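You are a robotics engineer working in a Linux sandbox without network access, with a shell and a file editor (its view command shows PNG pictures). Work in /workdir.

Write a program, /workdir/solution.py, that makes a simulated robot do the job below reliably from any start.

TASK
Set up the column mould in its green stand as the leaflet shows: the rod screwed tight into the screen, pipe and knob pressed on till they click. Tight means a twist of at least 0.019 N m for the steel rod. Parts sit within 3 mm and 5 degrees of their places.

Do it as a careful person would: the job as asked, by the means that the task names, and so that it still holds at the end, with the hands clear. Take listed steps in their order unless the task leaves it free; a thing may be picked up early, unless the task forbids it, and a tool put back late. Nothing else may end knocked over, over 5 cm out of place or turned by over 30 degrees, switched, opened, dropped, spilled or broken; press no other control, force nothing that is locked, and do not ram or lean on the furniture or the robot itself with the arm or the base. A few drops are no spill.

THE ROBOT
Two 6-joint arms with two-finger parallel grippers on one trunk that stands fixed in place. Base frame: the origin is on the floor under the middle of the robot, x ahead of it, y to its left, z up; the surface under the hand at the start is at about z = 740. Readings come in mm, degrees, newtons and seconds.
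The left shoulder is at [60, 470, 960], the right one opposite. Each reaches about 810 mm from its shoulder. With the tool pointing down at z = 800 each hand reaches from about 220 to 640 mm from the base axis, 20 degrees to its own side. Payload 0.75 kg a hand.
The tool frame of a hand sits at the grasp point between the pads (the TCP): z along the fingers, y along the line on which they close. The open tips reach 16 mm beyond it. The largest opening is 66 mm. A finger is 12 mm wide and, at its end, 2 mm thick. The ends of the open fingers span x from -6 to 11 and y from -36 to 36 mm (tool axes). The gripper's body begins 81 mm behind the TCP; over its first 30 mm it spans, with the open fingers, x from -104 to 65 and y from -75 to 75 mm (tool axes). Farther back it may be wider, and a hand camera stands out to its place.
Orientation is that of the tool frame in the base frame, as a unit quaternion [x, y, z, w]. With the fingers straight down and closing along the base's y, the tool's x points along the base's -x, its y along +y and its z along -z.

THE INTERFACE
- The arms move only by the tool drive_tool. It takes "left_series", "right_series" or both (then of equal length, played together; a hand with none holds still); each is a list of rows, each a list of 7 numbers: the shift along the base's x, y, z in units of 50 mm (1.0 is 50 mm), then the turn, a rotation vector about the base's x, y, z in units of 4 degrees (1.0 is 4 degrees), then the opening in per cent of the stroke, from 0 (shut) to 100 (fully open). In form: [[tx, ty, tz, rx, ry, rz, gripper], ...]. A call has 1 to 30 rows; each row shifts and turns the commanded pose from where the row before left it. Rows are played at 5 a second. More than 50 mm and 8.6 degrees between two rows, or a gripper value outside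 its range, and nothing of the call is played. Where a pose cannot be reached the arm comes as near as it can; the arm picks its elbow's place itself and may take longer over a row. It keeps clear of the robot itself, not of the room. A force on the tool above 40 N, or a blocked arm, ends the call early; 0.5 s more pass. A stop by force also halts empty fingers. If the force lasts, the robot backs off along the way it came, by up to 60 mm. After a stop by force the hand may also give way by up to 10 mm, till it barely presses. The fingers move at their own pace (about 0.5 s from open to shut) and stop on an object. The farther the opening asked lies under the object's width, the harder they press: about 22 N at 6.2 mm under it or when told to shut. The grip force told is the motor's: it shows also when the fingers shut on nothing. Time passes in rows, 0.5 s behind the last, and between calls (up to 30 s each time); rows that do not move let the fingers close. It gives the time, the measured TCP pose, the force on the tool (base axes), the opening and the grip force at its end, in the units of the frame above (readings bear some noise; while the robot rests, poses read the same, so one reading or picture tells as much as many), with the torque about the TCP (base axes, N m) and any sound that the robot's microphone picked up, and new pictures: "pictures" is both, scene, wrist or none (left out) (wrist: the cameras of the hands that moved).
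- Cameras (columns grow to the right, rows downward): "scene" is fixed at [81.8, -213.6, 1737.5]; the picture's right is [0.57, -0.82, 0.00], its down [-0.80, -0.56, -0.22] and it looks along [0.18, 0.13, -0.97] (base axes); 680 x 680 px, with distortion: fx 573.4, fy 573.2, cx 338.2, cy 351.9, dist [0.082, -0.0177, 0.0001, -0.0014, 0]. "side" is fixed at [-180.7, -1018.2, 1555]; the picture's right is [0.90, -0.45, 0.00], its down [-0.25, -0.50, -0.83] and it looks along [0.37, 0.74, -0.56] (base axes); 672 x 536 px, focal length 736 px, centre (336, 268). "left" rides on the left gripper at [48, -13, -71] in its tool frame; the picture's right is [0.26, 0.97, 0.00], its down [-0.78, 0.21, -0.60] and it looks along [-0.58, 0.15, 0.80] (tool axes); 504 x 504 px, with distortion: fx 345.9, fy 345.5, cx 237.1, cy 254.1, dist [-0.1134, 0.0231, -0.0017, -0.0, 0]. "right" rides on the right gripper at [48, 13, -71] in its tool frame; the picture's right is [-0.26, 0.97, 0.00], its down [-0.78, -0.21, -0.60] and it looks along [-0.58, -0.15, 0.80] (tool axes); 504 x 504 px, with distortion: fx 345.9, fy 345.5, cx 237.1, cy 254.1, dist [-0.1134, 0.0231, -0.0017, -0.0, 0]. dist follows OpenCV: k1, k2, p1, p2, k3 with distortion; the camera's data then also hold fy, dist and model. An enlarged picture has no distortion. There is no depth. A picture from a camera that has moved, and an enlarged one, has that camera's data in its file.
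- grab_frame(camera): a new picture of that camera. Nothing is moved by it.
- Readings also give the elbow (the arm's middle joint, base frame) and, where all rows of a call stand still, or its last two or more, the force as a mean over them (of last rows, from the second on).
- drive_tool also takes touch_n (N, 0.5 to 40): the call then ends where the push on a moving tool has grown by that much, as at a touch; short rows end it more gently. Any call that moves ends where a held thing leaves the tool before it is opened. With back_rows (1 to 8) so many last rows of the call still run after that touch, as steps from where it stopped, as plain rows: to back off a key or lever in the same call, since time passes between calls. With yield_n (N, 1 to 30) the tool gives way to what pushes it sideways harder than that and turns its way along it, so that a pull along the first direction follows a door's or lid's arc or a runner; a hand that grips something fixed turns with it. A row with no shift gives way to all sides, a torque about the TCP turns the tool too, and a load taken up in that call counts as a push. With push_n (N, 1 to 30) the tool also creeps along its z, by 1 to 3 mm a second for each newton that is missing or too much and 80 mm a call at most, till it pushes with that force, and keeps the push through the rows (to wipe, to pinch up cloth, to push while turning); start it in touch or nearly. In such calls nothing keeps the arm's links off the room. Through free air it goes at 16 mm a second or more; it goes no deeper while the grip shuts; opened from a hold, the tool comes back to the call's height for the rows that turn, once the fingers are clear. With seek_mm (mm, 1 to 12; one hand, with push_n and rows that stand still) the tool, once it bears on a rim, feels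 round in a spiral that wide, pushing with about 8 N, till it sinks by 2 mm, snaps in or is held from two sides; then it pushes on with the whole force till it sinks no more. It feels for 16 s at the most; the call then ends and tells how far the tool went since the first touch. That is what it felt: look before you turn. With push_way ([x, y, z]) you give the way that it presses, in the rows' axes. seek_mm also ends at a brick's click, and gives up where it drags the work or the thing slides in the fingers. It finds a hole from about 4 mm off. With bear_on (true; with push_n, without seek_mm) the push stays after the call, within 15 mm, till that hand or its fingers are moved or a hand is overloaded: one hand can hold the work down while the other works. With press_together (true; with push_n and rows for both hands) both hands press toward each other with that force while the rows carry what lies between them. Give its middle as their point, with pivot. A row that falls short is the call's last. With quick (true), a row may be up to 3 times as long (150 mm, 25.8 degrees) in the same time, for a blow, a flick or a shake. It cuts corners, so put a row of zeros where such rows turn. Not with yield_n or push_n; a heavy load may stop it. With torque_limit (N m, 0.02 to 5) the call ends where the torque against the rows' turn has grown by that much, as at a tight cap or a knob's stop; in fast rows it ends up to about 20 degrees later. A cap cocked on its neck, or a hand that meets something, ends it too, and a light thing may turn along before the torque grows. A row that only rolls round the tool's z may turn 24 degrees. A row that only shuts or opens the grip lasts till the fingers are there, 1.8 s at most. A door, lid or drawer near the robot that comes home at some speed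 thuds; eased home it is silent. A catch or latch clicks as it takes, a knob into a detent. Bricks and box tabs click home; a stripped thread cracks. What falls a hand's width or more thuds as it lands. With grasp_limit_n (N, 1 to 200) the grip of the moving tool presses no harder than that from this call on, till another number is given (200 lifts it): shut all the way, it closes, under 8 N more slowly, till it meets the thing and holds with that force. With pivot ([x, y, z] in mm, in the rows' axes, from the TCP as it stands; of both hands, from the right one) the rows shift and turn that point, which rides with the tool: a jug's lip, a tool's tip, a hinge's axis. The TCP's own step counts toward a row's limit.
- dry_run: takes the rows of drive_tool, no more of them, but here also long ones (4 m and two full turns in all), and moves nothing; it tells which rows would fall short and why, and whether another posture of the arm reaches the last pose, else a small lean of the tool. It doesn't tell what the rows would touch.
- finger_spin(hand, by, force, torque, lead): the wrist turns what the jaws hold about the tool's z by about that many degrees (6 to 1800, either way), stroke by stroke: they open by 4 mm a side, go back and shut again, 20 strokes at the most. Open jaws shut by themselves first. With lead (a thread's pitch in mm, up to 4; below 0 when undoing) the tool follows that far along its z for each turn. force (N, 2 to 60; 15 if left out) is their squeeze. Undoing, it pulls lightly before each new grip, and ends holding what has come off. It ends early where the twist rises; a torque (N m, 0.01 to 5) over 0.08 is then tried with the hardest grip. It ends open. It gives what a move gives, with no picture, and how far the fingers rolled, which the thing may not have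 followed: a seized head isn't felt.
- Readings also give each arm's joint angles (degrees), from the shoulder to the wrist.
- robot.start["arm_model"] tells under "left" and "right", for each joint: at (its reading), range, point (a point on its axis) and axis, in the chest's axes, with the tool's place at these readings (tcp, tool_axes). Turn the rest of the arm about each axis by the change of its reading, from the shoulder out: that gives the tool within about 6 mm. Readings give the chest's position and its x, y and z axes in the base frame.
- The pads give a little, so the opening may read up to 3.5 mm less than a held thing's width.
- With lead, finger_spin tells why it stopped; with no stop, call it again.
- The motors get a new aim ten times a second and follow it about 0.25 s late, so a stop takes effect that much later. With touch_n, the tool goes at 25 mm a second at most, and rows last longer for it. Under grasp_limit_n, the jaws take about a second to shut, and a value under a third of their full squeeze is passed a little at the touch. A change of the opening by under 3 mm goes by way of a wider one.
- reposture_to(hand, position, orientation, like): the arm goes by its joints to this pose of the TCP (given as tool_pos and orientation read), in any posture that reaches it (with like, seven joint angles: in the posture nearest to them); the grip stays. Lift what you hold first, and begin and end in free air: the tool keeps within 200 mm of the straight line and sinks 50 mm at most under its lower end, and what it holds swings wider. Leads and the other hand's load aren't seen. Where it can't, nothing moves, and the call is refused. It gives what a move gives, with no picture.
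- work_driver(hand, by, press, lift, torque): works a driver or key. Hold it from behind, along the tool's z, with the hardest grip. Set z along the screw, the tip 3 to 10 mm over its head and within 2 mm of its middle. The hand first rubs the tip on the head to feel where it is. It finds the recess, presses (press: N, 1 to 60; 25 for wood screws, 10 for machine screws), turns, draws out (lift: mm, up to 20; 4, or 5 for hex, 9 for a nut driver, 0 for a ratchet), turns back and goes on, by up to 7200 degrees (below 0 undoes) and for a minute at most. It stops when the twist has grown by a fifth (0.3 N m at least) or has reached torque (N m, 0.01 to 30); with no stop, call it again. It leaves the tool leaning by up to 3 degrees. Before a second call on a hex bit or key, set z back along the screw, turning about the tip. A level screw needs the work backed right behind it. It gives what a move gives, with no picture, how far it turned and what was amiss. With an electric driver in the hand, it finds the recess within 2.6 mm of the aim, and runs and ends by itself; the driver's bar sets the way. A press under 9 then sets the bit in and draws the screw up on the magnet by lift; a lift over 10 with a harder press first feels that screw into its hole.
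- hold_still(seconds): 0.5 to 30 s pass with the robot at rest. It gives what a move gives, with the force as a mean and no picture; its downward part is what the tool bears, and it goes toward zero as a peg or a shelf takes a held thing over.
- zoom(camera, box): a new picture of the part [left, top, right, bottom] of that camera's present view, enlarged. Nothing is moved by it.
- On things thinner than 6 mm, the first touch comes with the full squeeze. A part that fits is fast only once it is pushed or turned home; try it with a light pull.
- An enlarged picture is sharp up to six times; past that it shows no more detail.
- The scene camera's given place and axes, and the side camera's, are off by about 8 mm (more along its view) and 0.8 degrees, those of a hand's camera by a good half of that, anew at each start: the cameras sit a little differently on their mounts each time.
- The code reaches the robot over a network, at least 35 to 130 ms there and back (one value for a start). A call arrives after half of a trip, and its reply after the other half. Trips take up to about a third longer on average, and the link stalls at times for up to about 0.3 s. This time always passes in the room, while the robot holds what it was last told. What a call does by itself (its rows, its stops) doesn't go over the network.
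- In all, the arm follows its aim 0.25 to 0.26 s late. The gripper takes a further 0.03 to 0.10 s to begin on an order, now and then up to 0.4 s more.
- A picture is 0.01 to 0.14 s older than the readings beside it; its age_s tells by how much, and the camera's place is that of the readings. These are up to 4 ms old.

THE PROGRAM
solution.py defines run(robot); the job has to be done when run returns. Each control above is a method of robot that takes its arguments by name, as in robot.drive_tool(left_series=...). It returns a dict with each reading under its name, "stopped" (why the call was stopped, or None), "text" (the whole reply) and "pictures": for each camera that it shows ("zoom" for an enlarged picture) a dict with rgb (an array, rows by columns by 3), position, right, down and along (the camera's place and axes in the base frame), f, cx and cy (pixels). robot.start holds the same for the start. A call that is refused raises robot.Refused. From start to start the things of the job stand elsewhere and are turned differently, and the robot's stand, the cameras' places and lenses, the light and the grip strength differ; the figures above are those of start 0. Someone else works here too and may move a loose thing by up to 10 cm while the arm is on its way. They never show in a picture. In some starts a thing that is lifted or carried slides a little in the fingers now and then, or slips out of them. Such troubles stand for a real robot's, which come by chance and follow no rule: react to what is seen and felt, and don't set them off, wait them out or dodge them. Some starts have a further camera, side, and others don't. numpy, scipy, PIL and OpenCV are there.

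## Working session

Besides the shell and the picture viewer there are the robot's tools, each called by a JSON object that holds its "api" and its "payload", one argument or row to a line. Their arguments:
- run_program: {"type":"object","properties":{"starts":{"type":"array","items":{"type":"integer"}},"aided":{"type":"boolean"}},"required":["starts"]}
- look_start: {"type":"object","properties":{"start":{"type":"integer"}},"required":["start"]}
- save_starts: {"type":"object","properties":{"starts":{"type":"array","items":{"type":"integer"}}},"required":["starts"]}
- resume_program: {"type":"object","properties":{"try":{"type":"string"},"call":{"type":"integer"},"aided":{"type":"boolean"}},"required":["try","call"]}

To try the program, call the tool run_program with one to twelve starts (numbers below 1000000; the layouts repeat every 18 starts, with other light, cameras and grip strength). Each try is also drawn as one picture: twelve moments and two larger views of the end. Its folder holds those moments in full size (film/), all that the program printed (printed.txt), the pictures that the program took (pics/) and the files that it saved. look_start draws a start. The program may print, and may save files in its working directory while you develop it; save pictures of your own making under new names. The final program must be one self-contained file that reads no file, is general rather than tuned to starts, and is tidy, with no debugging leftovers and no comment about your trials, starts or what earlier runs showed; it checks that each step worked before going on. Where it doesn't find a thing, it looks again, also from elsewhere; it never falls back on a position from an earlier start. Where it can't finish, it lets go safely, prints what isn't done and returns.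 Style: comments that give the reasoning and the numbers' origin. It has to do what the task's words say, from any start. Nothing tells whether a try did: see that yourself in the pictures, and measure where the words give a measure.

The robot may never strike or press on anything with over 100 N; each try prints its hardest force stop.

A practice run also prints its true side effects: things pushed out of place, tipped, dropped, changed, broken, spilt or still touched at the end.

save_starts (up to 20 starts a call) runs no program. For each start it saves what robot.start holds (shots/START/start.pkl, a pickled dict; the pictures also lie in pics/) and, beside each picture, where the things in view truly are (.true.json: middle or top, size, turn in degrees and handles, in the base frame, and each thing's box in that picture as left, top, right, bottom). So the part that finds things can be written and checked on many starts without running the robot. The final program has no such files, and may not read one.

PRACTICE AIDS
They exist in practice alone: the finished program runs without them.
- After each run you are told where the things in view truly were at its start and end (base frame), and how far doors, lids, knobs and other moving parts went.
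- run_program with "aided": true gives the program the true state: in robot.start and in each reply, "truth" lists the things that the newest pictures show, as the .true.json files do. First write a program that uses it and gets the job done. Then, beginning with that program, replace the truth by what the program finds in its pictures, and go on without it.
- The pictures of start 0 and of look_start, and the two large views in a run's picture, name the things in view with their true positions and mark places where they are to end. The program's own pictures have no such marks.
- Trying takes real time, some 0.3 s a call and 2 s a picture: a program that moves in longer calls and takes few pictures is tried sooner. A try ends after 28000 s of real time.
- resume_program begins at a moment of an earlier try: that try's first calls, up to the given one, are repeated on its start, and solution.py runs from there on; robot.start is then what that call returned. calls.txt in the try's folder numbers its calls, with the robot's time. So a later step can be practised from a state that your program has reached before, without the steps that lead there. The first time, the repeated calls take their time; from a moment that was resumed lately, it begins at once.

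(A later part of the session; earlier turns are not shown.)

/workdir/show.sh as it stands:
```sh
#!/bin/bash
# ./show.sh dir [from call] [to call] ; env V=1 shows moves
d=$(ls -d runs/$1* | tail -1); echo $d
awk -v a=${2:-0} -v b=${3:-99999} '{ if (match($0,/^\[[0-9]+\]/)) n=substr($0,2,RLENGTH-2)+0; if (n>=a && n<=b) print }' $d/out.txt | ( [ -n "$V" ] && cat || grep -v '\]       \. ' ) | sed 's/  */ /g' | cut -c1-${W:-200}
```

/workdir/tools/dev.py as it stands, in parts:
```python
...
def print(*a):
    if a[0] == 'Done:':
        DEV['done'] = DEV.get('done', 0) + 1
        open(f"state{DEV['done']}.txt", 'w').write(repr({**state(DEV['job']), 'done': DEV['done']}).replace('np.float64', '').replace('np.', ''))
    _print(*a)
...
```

```bash
cd /workdir && ./show.sh 035_start16 20 700 | sed 's/np.float64//g; s/\.0\([],]\)/\1/g' | grep -v -E "grip|survey" | cut -c1-150
```

```text
runs/035_start16
[20] Done: finding the stand (t=31.1)
[21] plan stand [358.7 -21. ]->[278.1 -51.6] right cost 0.4 lean 15 yaws 0 0
[26] fit mould to stand [359. -21.1 740.3] tilt [-0.1 -0. ] q 1.00 n 177 moved [ 0.3 -0.1 0.3] | stand [359, -23] z740.0 t0 y-81.0
[26] skew right [ 0.2 0.2 -0. ]
[28] fit stand [354.3 -23. 737.8] tilt [-0.1 -0.1] q 0.08 n 116 moved [-4.5 -1.8 -2.4] | stand [293, -30] z740.0 t0 y-81.0
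[28] Trouble with bringing the stand within reach: the stand is not seen where it should be (t=46.9)
[28] ['run', 'draw_stand', 'grasp', 'measure']
[39] plan stand [293.1 -26.6]->[278.1 -51.6] right cost 0.1 lean 5 yaws -0 0
[44] fit mould to stand [293.3 -28.1 740.8] tilt [-0. 0.] q 0.96 n 168 moved [ 0.2 -1.5 0.8] | stand [293, -30] z740.0 t0 y-81.0
[44] skew right [ 0.2 0.2 -0. ]
[46] fit stand [293.3 -26.9 741.1] tilt [-0.2 -0.1] q 0.98 n 110 moved [0.1 1.1 0.4] | stand [293, -30] z740.0 t0 y-81.0
[52] feed stand to 21: 21.0 miss [-0.6 0.1] push 0.4 | stand [293, -30] z740.0 t0 y-81.0
[60] fit mould to stand [281.4 -45.9 740.7] tilt [0. 0.] q 0.99 n 168 moved [3.3 5.6 0.7] | stand [282, -48] z740.0 t0 y-74.0
[60] skew right [ 0.3 0.2 -0. ]
[60] Done: bringing the stand within reach (t=95.5)
[65] plan cup [269. 114.5]->[282.5 -46. ] left cost 0.7 lean 15 yaws -15 0
[65] plan cup [269. 114.5]->[269. 114.5] left cost 0.0 lean 0 yaws 0 0
[70] fit cup [269.8 105.4 744. ] tilt [-0. 3.1] q 0.99 n 129 moved [ 0.1 -1.8 4. ] | cup [270, 114] z740.0 t0 y130.0
[70] skew left [3.1 0. 0. ]
[72] fit cup [271.6 113.2 742.6] tilt [-0.5 -0.5] q 0.83 n 179 moved [1.9 2.1 1.2] | cup [270, 114] z740.0 t0 y130.0
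[77] feed cup to 18: 18.2 miss [-0.1 0.7] push -0.5 | cup [270, 114] z740.0 t0 y130.0
[80] fit cup [273.1 112.7 764.2] tilt [-0.5 -0.6] q 0.85 n 147 moved [ 1. -1.2 -0.3] | cup [272, 115] z762.0 t0 y131.0
[80] load cup pinch [ 0.9 -0. -0.2] h 18.5 axis [-14.7 -0.9] w 57.4
[80] viewpoint [0. 0. 0.] doubt 0.13
[84] fit cup [281.7 -46.7 785.6] tilt [-0.1 -0.2] q 0.78 n 132 moved [ 0.1 -0.1 -0.2] | cup [284, -43] z783.0 t1 y140.0
[84] load cup pinch [ 1. -0.1 -0.3] h 18.6 axis [-14.6 -0.9] w 57.4
[84] fit mould to stand [278.2 -51.7 742.2] tilt [1.1 0.3] q 0.74 n 71 moved [-4.3 -5.7 2.2] | stand [282, -48] z740.0 t0 y-74.0
[84] skew left [ 3.4 -1.1 0. ]
[85] fit cup [282.3 -46.5 785.6] tilt [-1.2 -0.5] q 0.87 n 133 moved [0. 0. 0.] | cup [284, -43] z783.0 t1 y140.0
[85] load cup pinch [ 1. -0.1 -0.3] h 18.6 axis [-14.6 -0.9] w 57.4
[85] fit mould to stand [279.3 -51.2 742.3] tilt [ 0. -0.] q 0.86 n 71 moved [-0.3 0.1 0.3] | stand [282, -48] z740.0 t0 y-74.0
[86] fit stand [279.3 -51.2 742.4] tilt [ 0. -0.] q 0.85 n 72 moved [-0.1 0. 0.1] | stand [282, -48] z740.0 t0 y-74.0
[91] feed cup to 31: 30.5 miss [-0.1 0.4] push 0.2 | cup [281, -47] z770.0 t1 y139.0
[92] fit cup [279.1 -50.7 772.9] tilt [ 0.3 -0.7] q 0.81 n 133 moved [-0.1 0.1 0. ] | cup [281, -47] z770.0 t1 y139.0
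[92] load cup pinch [ 1. -0.1 -0.3] h 18.6 axis [-14.7 -0.9] w 57.4
[92] fit mould to stand [279.4 -51.5 742.2] tilt [-0. -0.] q 0.90 n 73 moved [ 0.1 -0.3 -0.1] | stand [282, -48] z740.0 t0 y-74.0
[93] fit stand [279.1 -51.1 742.1] tilt [-0. -0.] q 0.89 n 71 moved [-0.3 0.3 -0.1] | stand [282, -48] z740.0 t0 y-74.0
[102] feed cup to 19: 19.2 miss [0.7 0.3] push 1.3 | cup [281, -47] z759.0 t0 y139.0
[106] feed cup to 6: 13.7 miss [0.5 0.3] push 8.5 | cup [281, -47] z754.0 t0 y139.0
[107] fit cup [279.5 -50.6 756.1] tilt [-0.2 -0.2] q 0.74 n 147 moved [-0.1 0.2 0.2] | cup [281, -47] z754.0 t0 y139.0
[107] fit cup [278.3 -48.9 759.4] tilt [ 6.2 -9.4] q 0.52 n 133 moved [ 0.2 -1.7 3.2] | cup [281, -47] z754.0 t0 y139.0
[107] fit cup [278.7 -52.3 752.6] tilt [-4.1 12. ] q 0.43 n 141 moved [-2.4 2.1 -3.9] | cup [281, -47] z754.0 t0 y139.0
[107] load cup pinch [ 0.8 -0. -0.2] h 18.4 axis [-15. -0.9] w 57.4
[111] viewpoint [0. 0. 0.] doubt 0.22
[114] fit mould to stand [278.9 -52.6 740.4] tilt [-0.6 0.6] q 0.85 n 126 moved [-0.7 -1.3 0.4] | stand [281, -48] z740.0 t0 y-74.0
[114] skew left [ 3.9 -0.5 0. ]
[115] fit cup [277.2 -49.9 755.8] tilt [ 0.7 -0.8] q 0.85 n 142 moved [-0.5 1.5 1.9] | cup [281, -47] z754.0 t0 y139.0
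[115] inspect cup [-0.5 1.5 0. ] 1.9267942800794255 1.0230792744549493 (t=164.4)
[115] Done: the cup in the stand (t=164.4)
[121] plan screen [390.6 120.9]->[282.5 -46. ] left cost 1.1 lean 20 yaws 0 0
[121] plan screen [390.6 120.9]->[390.6 120.9] left cost 1.5 lean 25 yaws 45 45
[126] fit screen [397.3 123.9 741.8] tilt [ 1.9 -3.1] q 0.95 n 58 moved [ 4. -2.4 1.8] | screen [391, 122] z740.0 t0 y-98.0
[126] skew left [ 0.8 -2.4 0.1]
[128] fit screen [394.7 119.8 741.9] tilt [-2.7 2. ] q 0.87 n 111 moved [-5.8 1.2 -3.2] | screen [391, 122] z740.0 t0 y-98.0
[135] feed screen to 15: 14.1 miss [-3.2 1.7] push -1.3 | screen [391, 122] z740.0 t0 y-98.0
[138] fit screen [393.8 122.7 760.6] tilt [-2.2 0.4] q 0.87 n 77 moved [-0.2 0.3 -0. ] | screen [391, 124] z759.0 t1 y-97.0
[138] load screen pinch [ 2.2 -0.3 -0.7] h 14.2 axis [-16.4 -1. ] w 15.8
[138] viewpoint [0. 0. 0.] doubt 0.08
[142] fit screen [280.5 -49.1 806.5] tilt [0.3 1.2] q 0.98 n 60 moved [-0.5 0.3 0.9] | screen [283, -44] z803.0 t2 y-117.0
[142] load screen pinch [ 1.7 -0.1 -0.5] h 13.3 axis [-15.7 -0.6] w 15.8
[142] fit mould to cup [279.9 -55.3 742.6] tilt [-0.6 2.2] q 0.72 n 169 moved [-2.5 -9.3 2.6] | stand [281, -48] z740.0 t0 y-74.0
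[142] fit mould to cup [279.9 -55.3 742.6] tilt [-0.6 2.2] q 0.70 n 168 moved [-4.6 -3.3 2.6] | stand [281, -48] z740.0 t0 y-74.0
[142] skew left [ 3. -1.7 0. ]
[143] fit screen [280.2 -48.1 806.6] tilt [ 1. -0.8] q 1.00 n 63 moved [-0. 0. 0.1] | screen [283, -43] z802.0 t2 y-117.0
[143] load screen pinch [ 1.6 -0.1 -0.4] h 13.2 axis [-15.6 -0.5] w 15.8
[143] fit mould to cup [279.1 -52.8 743.8] tilt [-0.1 0.2] q 0.76 n 172 moved [ 0.1 -1. 1.5] | stand [281, -48] z740.0 t0 y-74.0
[144] fit cup [279. -52.9 758.1] tilt [-0.2 0.2] q 0.77 n 106 moved [-0. -0.1 0.3] | cup [281, -47] z754.0 t0 y139.0
[148] feed screen to 47: 46.2 miss [0.2 0.8] push -0.3 | screen [281, -48] z787.0 t1 y-117.0
[149] fit screen [279. -51.9 790.1] tilt [-0.1 -0.4] q 1.00 n 60 moved [-0.1 0.1 0.2] | screen [281, -48] z787.0 t1 y-117.0
[149] load screen pinch [ 1.5 -0. -0.4] h 13.0 axis [-15.5 -0.5] w 15.8
[149] fit mould to cup [279.9 -51.5 742.1] tilt [-0.9 0.2] q 0.77 n 171 moved [ 0.8 1.4 -1.7] | stand [281, -48] z740.0 t0 y-74.0
[150] fit cup [279.7 -51.4 756.4] tilt [-0.9 0.2] q 0.84 n 111 moved [-0. -0. 0.3] | cup [281, -47] z754.0 t0 y139.0
[157] feed screen to 35: 34.9 miss [-0.5 0.3] push -0.3 | screen [280, -47] z774.0 t0 y-117.0
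[163] feed screen to 10: 18.2 miss [ 1.4 -2. ] push 5.2 | screen [282, -50] z758.0 t0 y-117.0
[164] fit screen [280.8 -53.2 759.9] tilt [-0.6 -0.1] q 0.56 n 77 moved [-0.1 0.2 -0.3] | screen [282, -50] z758.0 t0 y-117.0
[164] fit screen [280.6 -52.9 761.1] tilt [ 6.2 -11.3] q 0.51 n 74 moved [ 0.7 -2. 0.9] | screen [282, -50] z758.0 t0 y-117.0
[164] fit screen [281.5 -55.8 762.6] tilt [-5.4 10.4] q 0.41 n 78 moved [-0.5 0.1 1.7] | screen [282, -50] z758.0 t0 y-117.0
[164] Trouble with the screen in the cup: the screen is not seen in the fingers (t=222.4)
[164] ['run', '<lambda>', 'seat', 'lay_in', 'tries', 'check_load']
[169] fit screen [262.1 130.5 761.2] tilt [ 0.6 -1.2] q 1.00 n 77 moved [ 0.1 -0.2 -0.8] | screen [258, 133] z758.0 t4 y-140.0
[169] load screen pinch [ 1.9 -0.2 -0.6] h 13.7 axis [-16.4 -0.3] w 15.7
[176] feed screen to -30: 1.9 miss [ 1.6 -2.7] push 5.2 | screen [259, 127] z740.0 t2 y-139.0
[186] plan screen [260.6 125.9]->[282.5 -46. ] left cost 0.8 lean 15 yaws -30 0
[186] plan screen [260.6 125.9]->[260.6 125.9] left cost 0.0 lean 0 yaws 0 0
[191] fit screen [267.8 122.6 741.1] tilt [-1.3 -3.4] q 0.95 n 59 moved [ 1.2 -5.3 1.1] | screen [260, 128] z740.0 t0 y-139.0
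[191] skew left [-0.4 -0.4 0.1]
[193] fit screen [261.2 121.4 741.1] tilt [-0.8 3. ] q 0.96 n 120 moved [-4.2 4.8 -2.9] | screen [260, 128] z740.0 t0 y-139.0
[200] feed screen to 15: 14.1 miss [-2.4 3.4] push -1.3 | screen [260, 128] z740.0 t0 y-139.0
[203] fit screen [259.8 124.1 765.6] tilt [0.3 3.6] q 0.99 n 80 moved [-1.9 1.3 0.8] | screen [259, 129] z763.0 t1 y-133.0
[203] load screen pinch [ 0.4 -0.1 -0.1] h 13.5 axis [-10.5 -0.5] w 15.2
[203] viewpoint [0. 0. 0.] doubt 0.09
[207] fit screen [280.3 -47.1 803.1] tilt [0.1 0. ] q 1.00 n 63 moved [-0.2 0.2 0.4] | screen [285, -41] z800.0 t4 y-107.0
[207] load screen pinch [ 0.1 0. -0. ] h 13.1 axis [-10.4 -0.4] w 15.2
[207] fit mould to cup [274.5 -56.1 742.4] tilt [1.3 2.1] q 0.71 n 153 moved [ -8. -10.1 2.4] | stand [281, -48] z740.0 t0 y-74.0
[207] fit mould to cup [274.5 -56. 742.4] tilt [1.3 2.1] q 0.72 n 153 moved [-6. -0.1 2.4] | stand [281, -48] z740.0 t0 y-74.0
[207] skew left [ 1.7 -1.7 0. ]
[208] fit screen [280.8 -46.1 803. ] tilt [-0.8 -2.5] q 1.00 n 65 moved [-0. 0.1 -0.1] | screen [285, -41] z799.0 t5 y-107.0
[208] load screen pinch [ 0.1 -0.1 -0. ] h 13.1 axis [-10.9 -0.2] w 15.2
[208] fit mould to cup [276.5 -54.3 742.7] tilt [0.1 0.4] q 0.73 n 154 moved [ 0.1 -1.3 0.7] | stand [281, -48] z740.0 t0 y-74.0
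[209] fit cup [276.5 -54.4 756.7] tilt [0.1 0.5] q 0.83 n 96 moved [-0. -0.2 0. ] | cup [281, -47] z754.0 t0 y139.0
[217] feed screen to 47: 45.4 miss [-1.6 3.3] push -0.2 | screen [278, -46] z785.0 t2 y-108.0
[218] fit screen [274.9 -50.7 788.5] tilt [-0. 0.1] q 1.00 n 65 moved [-0. 0.1 0.4] | screen [278, -46] z785.0 t2 y-108.0
[218] load screen pinch [-0.1 0. 0. ] h 12.7 axis [-10.4 -0.6] w 15.2
[218] fit mould to cup [277.5 -53. 741.3] tilt [-0.1 0.5] q 0.68 n 172 moved [ 1. 1.3 -1.4] | stand [281, -48] z740.0 t0 y-74.0
[219] fit cup [277.4 -52.8 755.4] tilt [-0.1 0.5] q 0.79 n 104 moved [-0.1 -0. 0.1] | cup [281, -47] z754.0 t0 y139.0
[227] feed screen to 35: 34.4 miss [0.5 0.2] push 0.3 | screen [281, -48] z773.0 t2 y-108.0
[232] feed screen to 10: 18.4 miss [-0.3 0. ] push 6.3 | screen [280, -48] z758.0 t0 y-96.0
[233] fit screen [277.3 -53.1 759.1] tilt [-0.3 1.5] q 0.63 n 80 moved [ 0.2 -0.3 -0.6] | screen [280, -48] z758.0 t0 y-96.0
[233] fit screen [277.1 -52.7 759.1] tilt [ 5.7 -10. ] q 0.57 n 76 moved [ 1. -2.4 -0.9] | screen [280, -48] z758.0 t0 y-96.0
[233] fit screen [278. -55.6 762. ] tilt [-4.7 11.5] q 0.45 n 86 moved [-0.2 -0.4 2.1] | screen [280, -48] z758.0 t0 y-96.0
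[233] load screen pinch [-0. -0. 0.] h 13.3 axis [-9.2 -0.7] w 14.2
[237] viewpoint [0. 0. 0.] doubt 0.13
[240] fit mould to cup [278.8 -56.1 742. ] tilt [-1. 2.2] q 0.75 n 232 moved [ 2.4 -3.2 2. ] | stand [281, -48] z740.0 t0 y-74.0
[240] fit mould to cup [278.8 -56.2 741.9] tilt [-1. 2.2] q 0.75 n 232 moved [-1.6 -3.2 1.9] | stand [281, -48] z740.0 t0 y-74.0
[240] skew left [ 3.9 -0.7 -0. ]
[241] fit screen [276.5 -53.5 758.1] tilt [ 0.7 -0.8] q 0.97 n 93 moved [-0.2 -2. -0.1] | screen [281, -50] z758.0 t0 y-96.0
[241] inspect screen [-0.2 -2. 0. ] -0.07446477594853462 1.0732908808484316 (t=315.4)
[241] Done: the screen in the cup (t=315.4)
[247] plan rod [ 409.1 -167.1]->[282.5 -46. ] right cost 0.2 lean 10 yaws 0 0
[247] plan rod [ 409.1 -167.1]->[ 409.1 -167.1] right cost 0.1 lean 5 yaws 0 0
[251] fit holder [ 410.5 -171.1 741.1] tilt [0.1 0.4] q 0.85 n 46 moved [-1.2 -1.3 1.1] | holder [410, -169] z740.0 t0 y-85.0
[251] skew right [0.6 0.1 0. ]
[251] fit rod [ 413.9 -167.6 754.5] tilt [-0.7 -0.3] q 0.98 n 55 moved [ 3.2 1.7 -2.7] | rod [410, -169] z756.0 t0 y-85.0
[253] fit rod [ 412. -167.9 755.4] tilt [-0.1 -0. ] q 0.97 n 205 moved [-2. -0.2 0.9] | rod [410, -169] z756.0 t0 y-85.0
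[263] feed rod to 155: 153.7 miss [-0.5 -0.5] push -1.3 | rod [410, -169] z756.0 t0 y-85.0
[266] fit rod [ 414. -167.1 805.5] tilt [-0.2 -0.2] q 1.00 n 136 moved [ 0.1 0.7 -0.3] | rod [412, -168] z806.0 t1 y-85.0
[266] load rod pinch [ 1. 0.3 -0.2] h 153.6 axis [-9.1 -0.1] w 6.8
[266] viewpoint [0. 0. 0.] doubt 0.80
[270] fit rod [281.7 -45.1 804.8] tilt [0.4 0.6] q 1.00 n 72 moved [ 0.3 0.1 -0.8] | rod [280, -46] z805.0 t1 y-63.0
[270] load rod pinch [ 1.7 0.5 -0.3] h 154.4 axis [-9.2 -0.1] w 6.8
[270] fit mould to screen [283.3 -47.3 739.8] tilt [-1.2 -1.7] q 0.95 n 187 moved [ 0.8 -1.3 -0.2] | stand [281, -48] z740.0 t0 y-74.0
[270] skew right [-1.1 1.3 -0. ]
[271] fit rod [278. -50.2 805.6] tilt [1.5 2.2] q 0.99 n 116 moved [-0.2 -0.2 0.7] | rod [280, -46] z805.0 t1 y-63.0
[271] load rod pinch [ 1.1 0.3 -0.2] h 153.7 axis [-9.1 -0.1] w 6.8
[271] fit mould to screen [278.4 -53.8 740.4] tilt [ 0.2 -0.6] q 0.82 n 288 moved [-0.1 0.3 0.3] | stand [281, -48] z740.0 t0 y-74.0
[272] fit screen [278.5 -53.7 758.7] tilt [ 0.2 -0.6] q 0.90 n 115 moved [0. 0.3 0.4] | screen [281, -50] z758.0 t0 y-96.0
[279] feed rod to 47: 46.7 miss [-0. -0.2] push -9.0 | rod [279, -55] z787.0 t3 y-63.0
[280] fit rod [278.5 -54.3 787.2] tilt [ 0. -0.7] q 0.97 n 116 moved [-0.1 -0.1 0.1] | rod [279, -55] z787.0 t3 y-63.0
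[280] load rod pinch [ 1. 0.3 -0.2] h 153.6 axis [-9.1 -0.1] w 6.8
[280] fit mould to screen [278.5 -52.9 739.3] tilt [ 0.2 -0.9] q 0.79 n 314 moved [ 0.1 0.9 -1.1] | stand [281, -48] z740.0 t0 y-74.0
[281] fit screen [278.5 -53.2 757.6] tilt [ 0.2 -0.9] q 0.77 n 115 moved [-0.1 -0.1 0.3] | screen [281, -50] z758.0 t0 y-96.0
[295] feed rod to 35: 40.6 miss [1.7 2.1] push 3.3 | rod [280, -54] z779.0 t2 y-62.0
[296] fit rod [278.5 -54.7 780.2] tilt [0.7 0.1] q 1.00 n 142 moved [-1.7 -3.1 0.3] | rod [280, -54] z779.0 t2 y-62.0
[296] load rod pinch [ 0.7 0.2 -0.1] h 153.3 axis [-10.4 -0.1] w 6.8
[301] fit rod [280.1 -57.1 790.1] tilt [-0.7 1.2] q 0.99 n 137 moved [1.2 0.3 0.1] | rod [279, -53] z789.0 t2 y-173.0
[301] load rod pinch [ 0.9 0.3 -0.2] h 153.2 axis [-10.3 -0.6] w 6.8
[302] fit cup [278.2 -52.7 756.1] tilt [1. 1.7] q 1.00 n 90 moved [-0.2 0.5 2.8] | cup [281, -47] z754.0 t0 y138.0
[302] fit screen [278.9 -54.2 759.1] tilt [1.2 1.5] q 1.00 n 75 moved [-1.5 3.3 -5. ] | screen [282, -49] z758.0 t0 y-101.0
[302] lift test (array([ 0.7, -1.6, 0. ]), (2.9715303161366067)) (array([ 2. , -5.2, 0.1]), (12.874572571928587)) (t=383.6)
[310] feed rod to 47: 46.9 miss [-0.5 -0.1] push -8.6 | rod [279, -54] z785.0 t2 y-56.0
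[311] fit rod [278.7 -54.1 786. ] tilt [ 0.1 -0.4] q 1.00 n 120 moved [ 0.7 -0.3 -0.2] | rod [279, -55] z785.0 t2 y-56.0
[311] load rod pinch [ 1.1 0.3 -0.2] h 153.4 axis [-10.3 -0.3] w 6.8
[311] fit mould to screen [278.5 -52.1 740.7] tilt [ 0.8 -0.5] q 0.75 n 304 moved [0. 0.8 1.4] | stand [281, -48] z740.0 t0 y-74.0
[312] fit screen [278.7 -52.2 758.6] tilt [ 0.8 -0.5] q 0.79 n 110 moved [ 0. 0.1 -0. ] | screen [282, -49] z758.0 t0 y-101.0
[322] feed rod to 35: 39.3 miss [1.2 0.5] push 3.1 | rod [281, -53] z779.0 t2 y-56.0
[323] fit rod [280.6 -53.9 780.2] tilt [0.4 0.2] q 0.97 n 138 moved [ 0.3 -2. 0.2] | rod [281, -53] z779.0 t2 y-56.0
[323] load rod pinch [ 0.9 0.3 -0.2] h 153.2 axis [-10.9 0.2] w 6.8
[328] fit rod [278.2 -52.8 791.7] tilt [0.6 1.4] q 0.99 n 140 moved [-0.9 1.4 0.2] | rod [279, -48] z790.0 t1 y-171.0
[328] load rod pinch [ 0.9 0.3 -0.2] h 152.9 axis [-11.5 0.1] w 6.8
[329] fit cup [278.3 -52.8 756.5] tilt [1. 1.6] q 0.98 n 102 moved [-0.3 -0.7 1.9] | cup [281, -47] z754.0 t0 y138.0
[329] fit screen [278. -53.3 770.2] tilt [0.5 1.7] q 1.00 n 97 moved [ 0. -0. 4.5] | screen [280, -48] z769.0 t1 y-104.0
[329] lift test (array([-0.6, -0.9, 0. ]), (13.61373380649986)) (array([-0.6, -0.9, 0. ]), (14.115449458544953)) (t=411.8)
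[350] feed rod to 10: 24.1 miss [1.3 0.2] push 5.0 | rod [281, -47] z779.0 t0 y-171.0
[353] Done: the rod in the screen (t=435.3)
[363] fit mould to rod [277.9 -54. 742.4] tilt [0.8 1.2] q 0.88 n 283 moved [-5.3 -6.6 2.4] | stand [281, -48] z740.0 t0 y-74.0
[363] skew right [ 0.1 0.5 -0. ]
[374] fit rod [281.6 -48.9 780. ] tilt [0.1 0.2] q 0.95 n 221 moved [0.2 0. 2.8] | rod [282, -48] z779.0 t0 y-171.0
[387] feed rod to 155: 154.7 miss [ 0.1 -0. ] push 0.4 | rod [282, -48] z779.0 t0 y-171.0
[390] feed rod to 143: 155.9 miss [0.9 0.2] push 3.9 | rod [283, -48] z779.0 t0 y-171.0
[398] twists [0.039] (t=505.4)
[404] fit rod [281. -48.7 779.5] tilt [0.1 0.3] q 0.96 n 224 moved [-0.6 -0.8 2.3] | rod [281, -48] z779.0 t0 y-121.0
[411] feed rod to 155: 155.5 miss [-0.7 -0.5] push 0.7 | rod [281, -48] z779.0 t0 y-121.0
[414] feed rod to 143: 157.2 miss [1.4 2.2] push 5.8 | rod [282, -46] z778.0 t1 y-121.0
[422] twists [0.039, 0.028] (t=541.3)
[428] fit rod [281. -48.8 778.7] tilt [0. 0.3] q 0.92 n 221 moved [ 0.4 -0.3 1.6] | rod [281, -47] z778.0 t0 y-71.0
[436] feed rod to 155: 153.9 miss [-0.8 -0.1] push -0.6 | rod [281, -47] z778.0 t0 y-71.0
[439] feed rod to 143: 154.7 miss [0.8 1.5] push 5.1 | rod [281, -47] z777.0 t0 y-72.0
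[447] twists [0.039, 0.028, 0.02] (t=578.2)
[453] fit rod [280.1 -48.3 777.8] tilt [0.1 0.4] q 0.90 n 222 moved [-0.1 -0.3 0.7] | rod [280, -47] z777.0 t0 y-23.0
[460] feed rod to 155: 155.4 miss [-0.4 0.4] push -0.4 | rod [280, -47] z777.0 t0 y-23.0
[464] feed rod to 143: 155.1 miss [0.7 1.7] push 5.4 | rod [281, -46] z776.0 t1 y-23.0
[472] twists [0.039, 0.028, 0.02, 0.022] (t=615.0)
[478] fit rod [279.9 -47.2 777. ] tilt [0.2 0.4] q 0.91 n 218 moved [-0. -0.4 -0.1] | rod [280, -46] z776.0 t0 y24.0
[487] feed rod to 155: 154.9 miss [-0.7 0.4] push -0.4 | rod [280, -46] z776.0 t0 y24.0
[490] feed rod to 143: 153.5 miss [1.2 1.2] push 5.3 | rod [281, -45] z775.0 t0 y24.0
[498] twists [0.039, 0.028, 0.02, 0.022, 0.029] (t=653.2)
[504] fit rod [280.6 -46.6 776.2] tilt [0.2 0.4] q 0.96 n 205 moved [ 0.2 -0.5 -0.9] | rod [281, -45] z775.0 t0 y74.0
[512] feed rod to 155: 155.3 miss [-0.9 -0.6] push -0.7 | rod [281, -45] z775.0 t0 y74.0
[515] feed rod to 143: 153.6 miss [0.3 1.2] push 5.7 | rod [281, -45] z775.0 t0 y73.0
[523] twists [0.039, 0.028, 0.02, 0.022, 0.029, 0.065] (t=690.4)
[529] fit rod [281. -44.6 776.4] tilt [0.3 0.3] q 0.93 n 208 moved [ 0.6 1.1 -0.8] | rod [282, -43] z775.0 t0 y142.0
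[537] feed rod to 155: 155.0 miss [-0.4 0.1] push -0.5 | rod [282, -43] z775.0 t0 y142.0
[540] feed rod to 143: 153.5 miss [0.4 1.4] push 5.7 | rod [282, -42] z774.0 t0 y142.0
[548] twists [0.039, 0.028, 0.02, 0.022, 0.029, 0.065, 0.065] (t=727.4)
[553] Done: the rod screwed tight (t=738.2)
[558] plan pipe [468. 111.2]->[282.4 -45.2] left cost 1.5 lean 25 yaws 0 0
[558] plan pipe [468. 111.2]->[468. 111.2] left cost 0.8 lean 25 yaws 0 0
[563] fit pipe [475.4 113.8 745. ] tilt [-1.3 -0.8] q 0.97 n 151 moved [-0.5 4.5 5. ] | pipe [471, 111] z740.0 t0 y-31.0
[563] skew left [ 3.1 0.6 -0. ]
[565] fit pipe [471.4 111.2 743.6] tilt [ 0.1 -0. ] q 1.00 n 267 moved [-0.1 -0. -0.9] | pipe [471, 111] z740.0 t0 y-31.0
[573] feed pipe to 97: 97.1 miss [-0.4 -0.2] push -0.1 | pipe [471, 111] z740.0 t0 y-31.0
[576] fit pipe [468.6 113.4 765.1] tilt [ 0.5 -0.4] q 0.99 n 222 moved [-0.1 0.4 -0. ] | pipe [469, 113] z761.0 t1 y-30.0
[576] load pipe pinch [ 0.5 -0. -0.2] h 95.9 axis [-24.3 -0.2] w 50.3
[576] viewpoint [ -2.3 118.8 -0.2] doubt 12.21
[580] fit pipe [279. 74. 970.7] tilt [ 0.4 -0.8] q 0.96 n 163 moved [-0.2 0.1 0.1] | pipe [287, 78] z966.0 t2 y-54.0
[580] load pipe pinch [ 0.4 -0. -0.2] h 95.8 axis [-24.3 -0.2] w 50.3
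[580] fit mould to rod [266.7 -52.8 746.6] tilt [1.6 0.6] q 0.83 n 157 moved [-15.7 -7.7 6.6] | stand [281, -48] z740.0 t0 y-74.0
[580] skew left [ 3.7 -1. 0. ]
[581] fit pipe [282.1 75.1 970.7] tilt [-1.2 -1.4] q 1.00 n 210 moved [ 0.1 -0.1 -0.1] | pipe [287, 78] z967.0 t2 y-54.0
[581] load pipe pinch [ 0.4 -0. -0.2] h 95.9 axis [-24.3 -0.2] w 50.3
[582] fit cup [275.1 -46.7 758.7] tilt [ 0. -0.] q 0.84 n 77 moved [-1. 2.4 -0.4] | cup [281, -47] z754.0 t0 y126.0
[613] feed pipe to 47: 46.4 miss [0. 1.] push -1.0 | pipe [277, -44] z788.0 t1 y-56.0
[614] fit pipe [275.2 -45.5 791.6] tilt [ 0.1 -0.2] q 0.96 n 167 moved [-0. 0.2 0.1] | pipe [277, -44] z787.0 t1 y-56.0
[614] load pipe pinch [ 0.4 -0.1 -0.2] h 95.8 axis [-24.4 -0.2] w 50.3
[614] fit mould to rod [282.7 -48.8 744. ] tilt [-0.5 0.3] q 0.87 n 195 moved [ 6.5 0.4 -1. ] | stand [281, -48] z740.0 t0 y-74.0
[615] fit cup [280.2 -48.8 757.8] tilt [-0.6 0.2] q 1.00 n 39 moved [-2.3 -0.1 -0.2] | cup [281, -47] z754.0 t0 y126.0
[620] feed pipe to 35: 34.0 miss [ 0.1 -0.3] push -1.5 | pipe [281, -47] z774.0 t1 y-56.0
[627] feed pipe to 10: 21.2 miss [ 2.1 -3. ] push 3.6 | pipe [282, -48] z761.0 t1 y-56.0
[628] fit pipe [281.4 -49.9 765.1] tilt [-0.4 -0.1] q 0.88 n 224 moved [-0.8 1.9 -0.1] | pipe [282, -48] z761.0 t1 y-56.0
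[628] load pipe pinch [ 0.4 -0. -0.2] h 95.8 axis [-25.6 -0.2] w 50.3
[632] viewpoint [0. 0. 0.] doubt 1.48
[635] fit mould to rod [279.3 -47.2 744.9] tilt [ 0.3 -0.6] q 0.75 n 220 moved [3.2 2. 4.9] | stand [281, -48] z740.0 t0 y-74.0
[635] fit mould to rod [279.4 -47.2 744.9] tilt [ 0.3 -0.6] q 0.74 n 220 moved [-2.8 -0.4 4.9] | stand [281, -48] z740.0 t0 y-74.0
[635] skew left [ 3.1 -1.4 0. ]
[636] fit pipe [281.1 -51.1 766.8] tilt [ 0.4 -4.4] q 0.99 n 226 moved [ 0.6 -1.8 3.2] | pipe [282, -52] z758.0 t4 y-56.0
[636] inspect pipe [ 0.6 -1.8 0. ] 3.1621114629973306 4.414793025631504 (t=824.9)
[636] Done: the pipe in the cup (t=824.9)
[647] fit mould to pipe [281.6 -47.6 744.2] tilt [ 1. -4.1] q 0.68 n 319 moved [ 1.5 -2. 4.2] | stand [281, -48] z740.0 t0 y-74.0
[647] fit mould to pipe [281.6 -47.6 744.1] tilt [ 1. -4.1] q 0.67 n 322 moved [-4.5 -4. 4.1] | stand [281, -48] z740.0 t0 y-74.0
[647] skew right [-4. -0.5 -0. ]
[648] fit pipe [285.2 -66.2 762.2] tilt [0.1 0.2] q 0.96 n 134 moved [-0.7 -0.8 -1.1] | pipe [282, -52] z758.0 t4 y-56.0
[650] fit rod [284.6 -59.6 772.9] tilt [-0.7 4.3] q 0.96 n 203 moved [-1.2 5.8 -7.4] | rod [281, -44] z775.0 t0 y-78.0
[666] feed rod to 155: 154.4 miss [ 0.3 -0.4] push 1.2 | rod [281, -44] z775.0 t0 y-78.0
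[686] feed rod to 10: 13.3 miss [-0.6 1.1] push 2.0 | rod [284, -55] z776.0 t5 y-76.0
[690] fit pipe [282.6 -53.8 764.5] tilt [-1. -0.9] q 0.53 n 183 moved [-3.2 11.6 1.2] | pipe [281, -47] z759.0 t0 y-49.0
[690] Trouble with the pipe pressed home: the pipe is not seen where it should be (t=898.3)
[690] ['run', 'press_pipe', 'measure']
[690] HALT
```

```bash
cd /workdir; ls; wc -l src/*.py tools/*.py; cat src/a_head.py
```

```text
__pycache__
build.sh
exp
old
pics
pics.sh
runs
shots
show.sh
solution.py
src
start0
tmp
tools
  123 src/a_head.py
  246 src/b_vision.py
  289 src/c_arm.py
   92 src/d_find.py
  265 src/e_work.py
  301 src/f_job.py
  112 tools/dev.py
   19 tools/fitbench.py
   16 tools/lay.py
   16 tools/mont.py
   26 tools/off.py
   17 tools/ov.py
   34 tools/secfit.py
    9 tools/sub.py
 1565 total
"""Sets up the column mould in its stand, in the order of the leaflet."""
import re
from dataclasses import dataclass

import cv2
import numpy as np
from scipy.spatial.transform import Rotation

TABLE = 740.0
UP = np.array([0.0, 0.0, 1.0])

# Every part is a solid of revolution. These are the half sections as (radius, height over the
# foot) in mm, counter-clockwise, measured on enlarged pictures of the kit.
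SECTIONS = {
    "stand": [[(0, 0), (69.3, 0), (70, 0.7), (70, 6.8), (69.4, 8), (68, 9.1), (40, 15), (36, 23.6),
               (35.2, 24), (31.5, 24), (30, 22.5), (30, 14), (0, 14)]],
    "cup": [[(0, 0), (28.3, 0), (29.3, 1), (29.3, 26), (27.5, 26), (26.3, 24.8), (26.3, 4), (0, 4)]],
    "screen": [[(0, 0), (22.25, 0), (22.25, 4), (7.9, 4), (7.9, 22), (3.4, 22), (3.4, 8), (0, 8)]],
    "rod": [[(0, 0), (2.1, 0), (3, 1.5), (3, 5), (4, 5), (4, 173.9), (2.9, 175), (0, 175)]],
    "pipe": [[(23, 0), (25, 0), (26, 1), (26, 109), (25, 110), (23, 110)]],
    "guide": [[(27.5, 0), (29.3, 0), (29.3, 19.9), (29, 20.6), (28.2, 20.9), (20.9, 20.9), (19.9, 19.9),
               (19.9, 10), (26.3, 10), (26.3, 1.2)],
              [(5.9, 10), (8.5, 10), (8.5, 12.9), (4.75, 12.9), (4.75, 11.2)]],
    "collar": [[(16.5, 0), (19.6, 0), (19.6, 10), (29.5, 26.4), (29.5, 39.5), (26.9, 39.5), (26.9, 26.4),
                (16.5, 10)]],
    "knob": [[(0, 0), (11, 0), (11, 8), (14, 9), (14, 18.2), (13.5, 20.1), (12.1, 21.5), (10.2, 22), (0, 22)]],
    "holder": [[(4.55, 16), (18, 16), (16.2, 46.3), (15.6, 47.5), (14.5, 48), (4.55, 48)]],
}
SECTIONS = {name: [np.array(s, float) for s in loops] for name, loops in SECTIONS.items()}
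# The leaflet's order, with the height of each part's foot in the finished mould.
SEATS = {"stand": 0, "cup": 14, "screen": 18, "rod": 35, "pipe": 18, "guide": 118, "collar": 131, "knob": 199}
ORDER = list(SEATS)
# The mould as far as it is built is a solid of revolution too.
SECTIONS |= {"mould to " + last: [s + (0, SEATS[name]) for name in ORDER[:i + 1] for s in SECTIONS[name]]
             for i, last in enumerate(ORDER)}
RADIUS = {name: np.vstack(loops)[:, 0].max() for name, loops in SECTIONS.items()}
HEIGHT = {name: np.vstack(loops)[:, 1].max() for name, loops in SECTIONS.items()}


class Trouble(Exception):
    """A step did not work."""


# ---------------------------------------------------------------- geometry

def unit(v):
    v = np.asarray(v, float)
    return v / np.maximum(np.linalg.norm(v, axis=-1, keepdims=True), 1e-12)


def norm(v):
    return np.linalg.norm(v, axis=-1)


def turn(degrees):
    """Rotation matrix of a rotation vector."""
    return Rotation.from_rotvec(degrees, degrees=True).as_matrix()


def turn_of(matrix):
    return Rotation.from_matrix(matrix).as_rotvec(degrees=True)


def angle(a, b):
    return np.degrees(np.arctan2(norm(np.cross(a, b)), np.dot(a, b)))


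def swing(a, b):
    """The least rotation that takes direction a to direction b."""
    return turn(unit(np.cross(a, b)) * angle(a, b))


def basis(axis):
    """Rows: two directions across the axis, then the axis."""
    u = unit(np.cross([0, 1, 0] if abs(axis[1]) < 0.9 else [1, 0, 0], axis))
    return np.array([u, np.cross(axis, u), axis])


def heading(v):
    return np.degrees(np.arctan2(v[1], v[0]))


def level(degrees):
    return np.array([np.cos(np.radians(degrees)), np.sin(np.radians(degrees)), 0.0])


def downward(yaw, lean=0.0):
    """Tool axes with the fingers down, leaning so that they point toward the heading yaw."""
    return turn(UP * yaw) @ turn([0, -lean, 0]) @ np.diag([-1.0, 1.0, -1.0])


@dataclass(frozen=True, eq=False)
class Body:
    """A part with the middle of its foot and the direction of its axis."""
    name: str
    foot: np.ndarray
    axis: np.ndarray

    def at(self, height):
        return self.foot + height * self.axis

    def moved(self, shift, rotation=np.eye(3)):
        return Body(self.name, rotation @ self.foot + shift, rotation @ self.axis)

    def turned(self, degrees, point):
        rotation = turn(degrees)
        return self.moved(point - rotation @ point, rotation)

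    def surface(self, margin=0.0):
        """Points on a cylinder round the part."""
        ring = np.array([level(a) for a in range(0, 360, 20)]) @ basis(self.axis) * (RADIUS[self.name] + margin)
        return np.vstack([ring + self.at(h) for h in np.linspace(0, HEIGHT[self.name], 4)])

    def motions(self, points, height):
        """How points of the part move for a mm of each shift, and a degree of each tilt about that height."""
        axes = basis(self.axis)
        return [*axes, *(np.radians(np.cross(a, points - self.at(height))) for a in axes[:2])]

    def offset(self, point):
        """A point's vector from the axis, and its height over the foot."""
        height = (point - self.foot) @ self.axis
        return point - self.at(height), height
```

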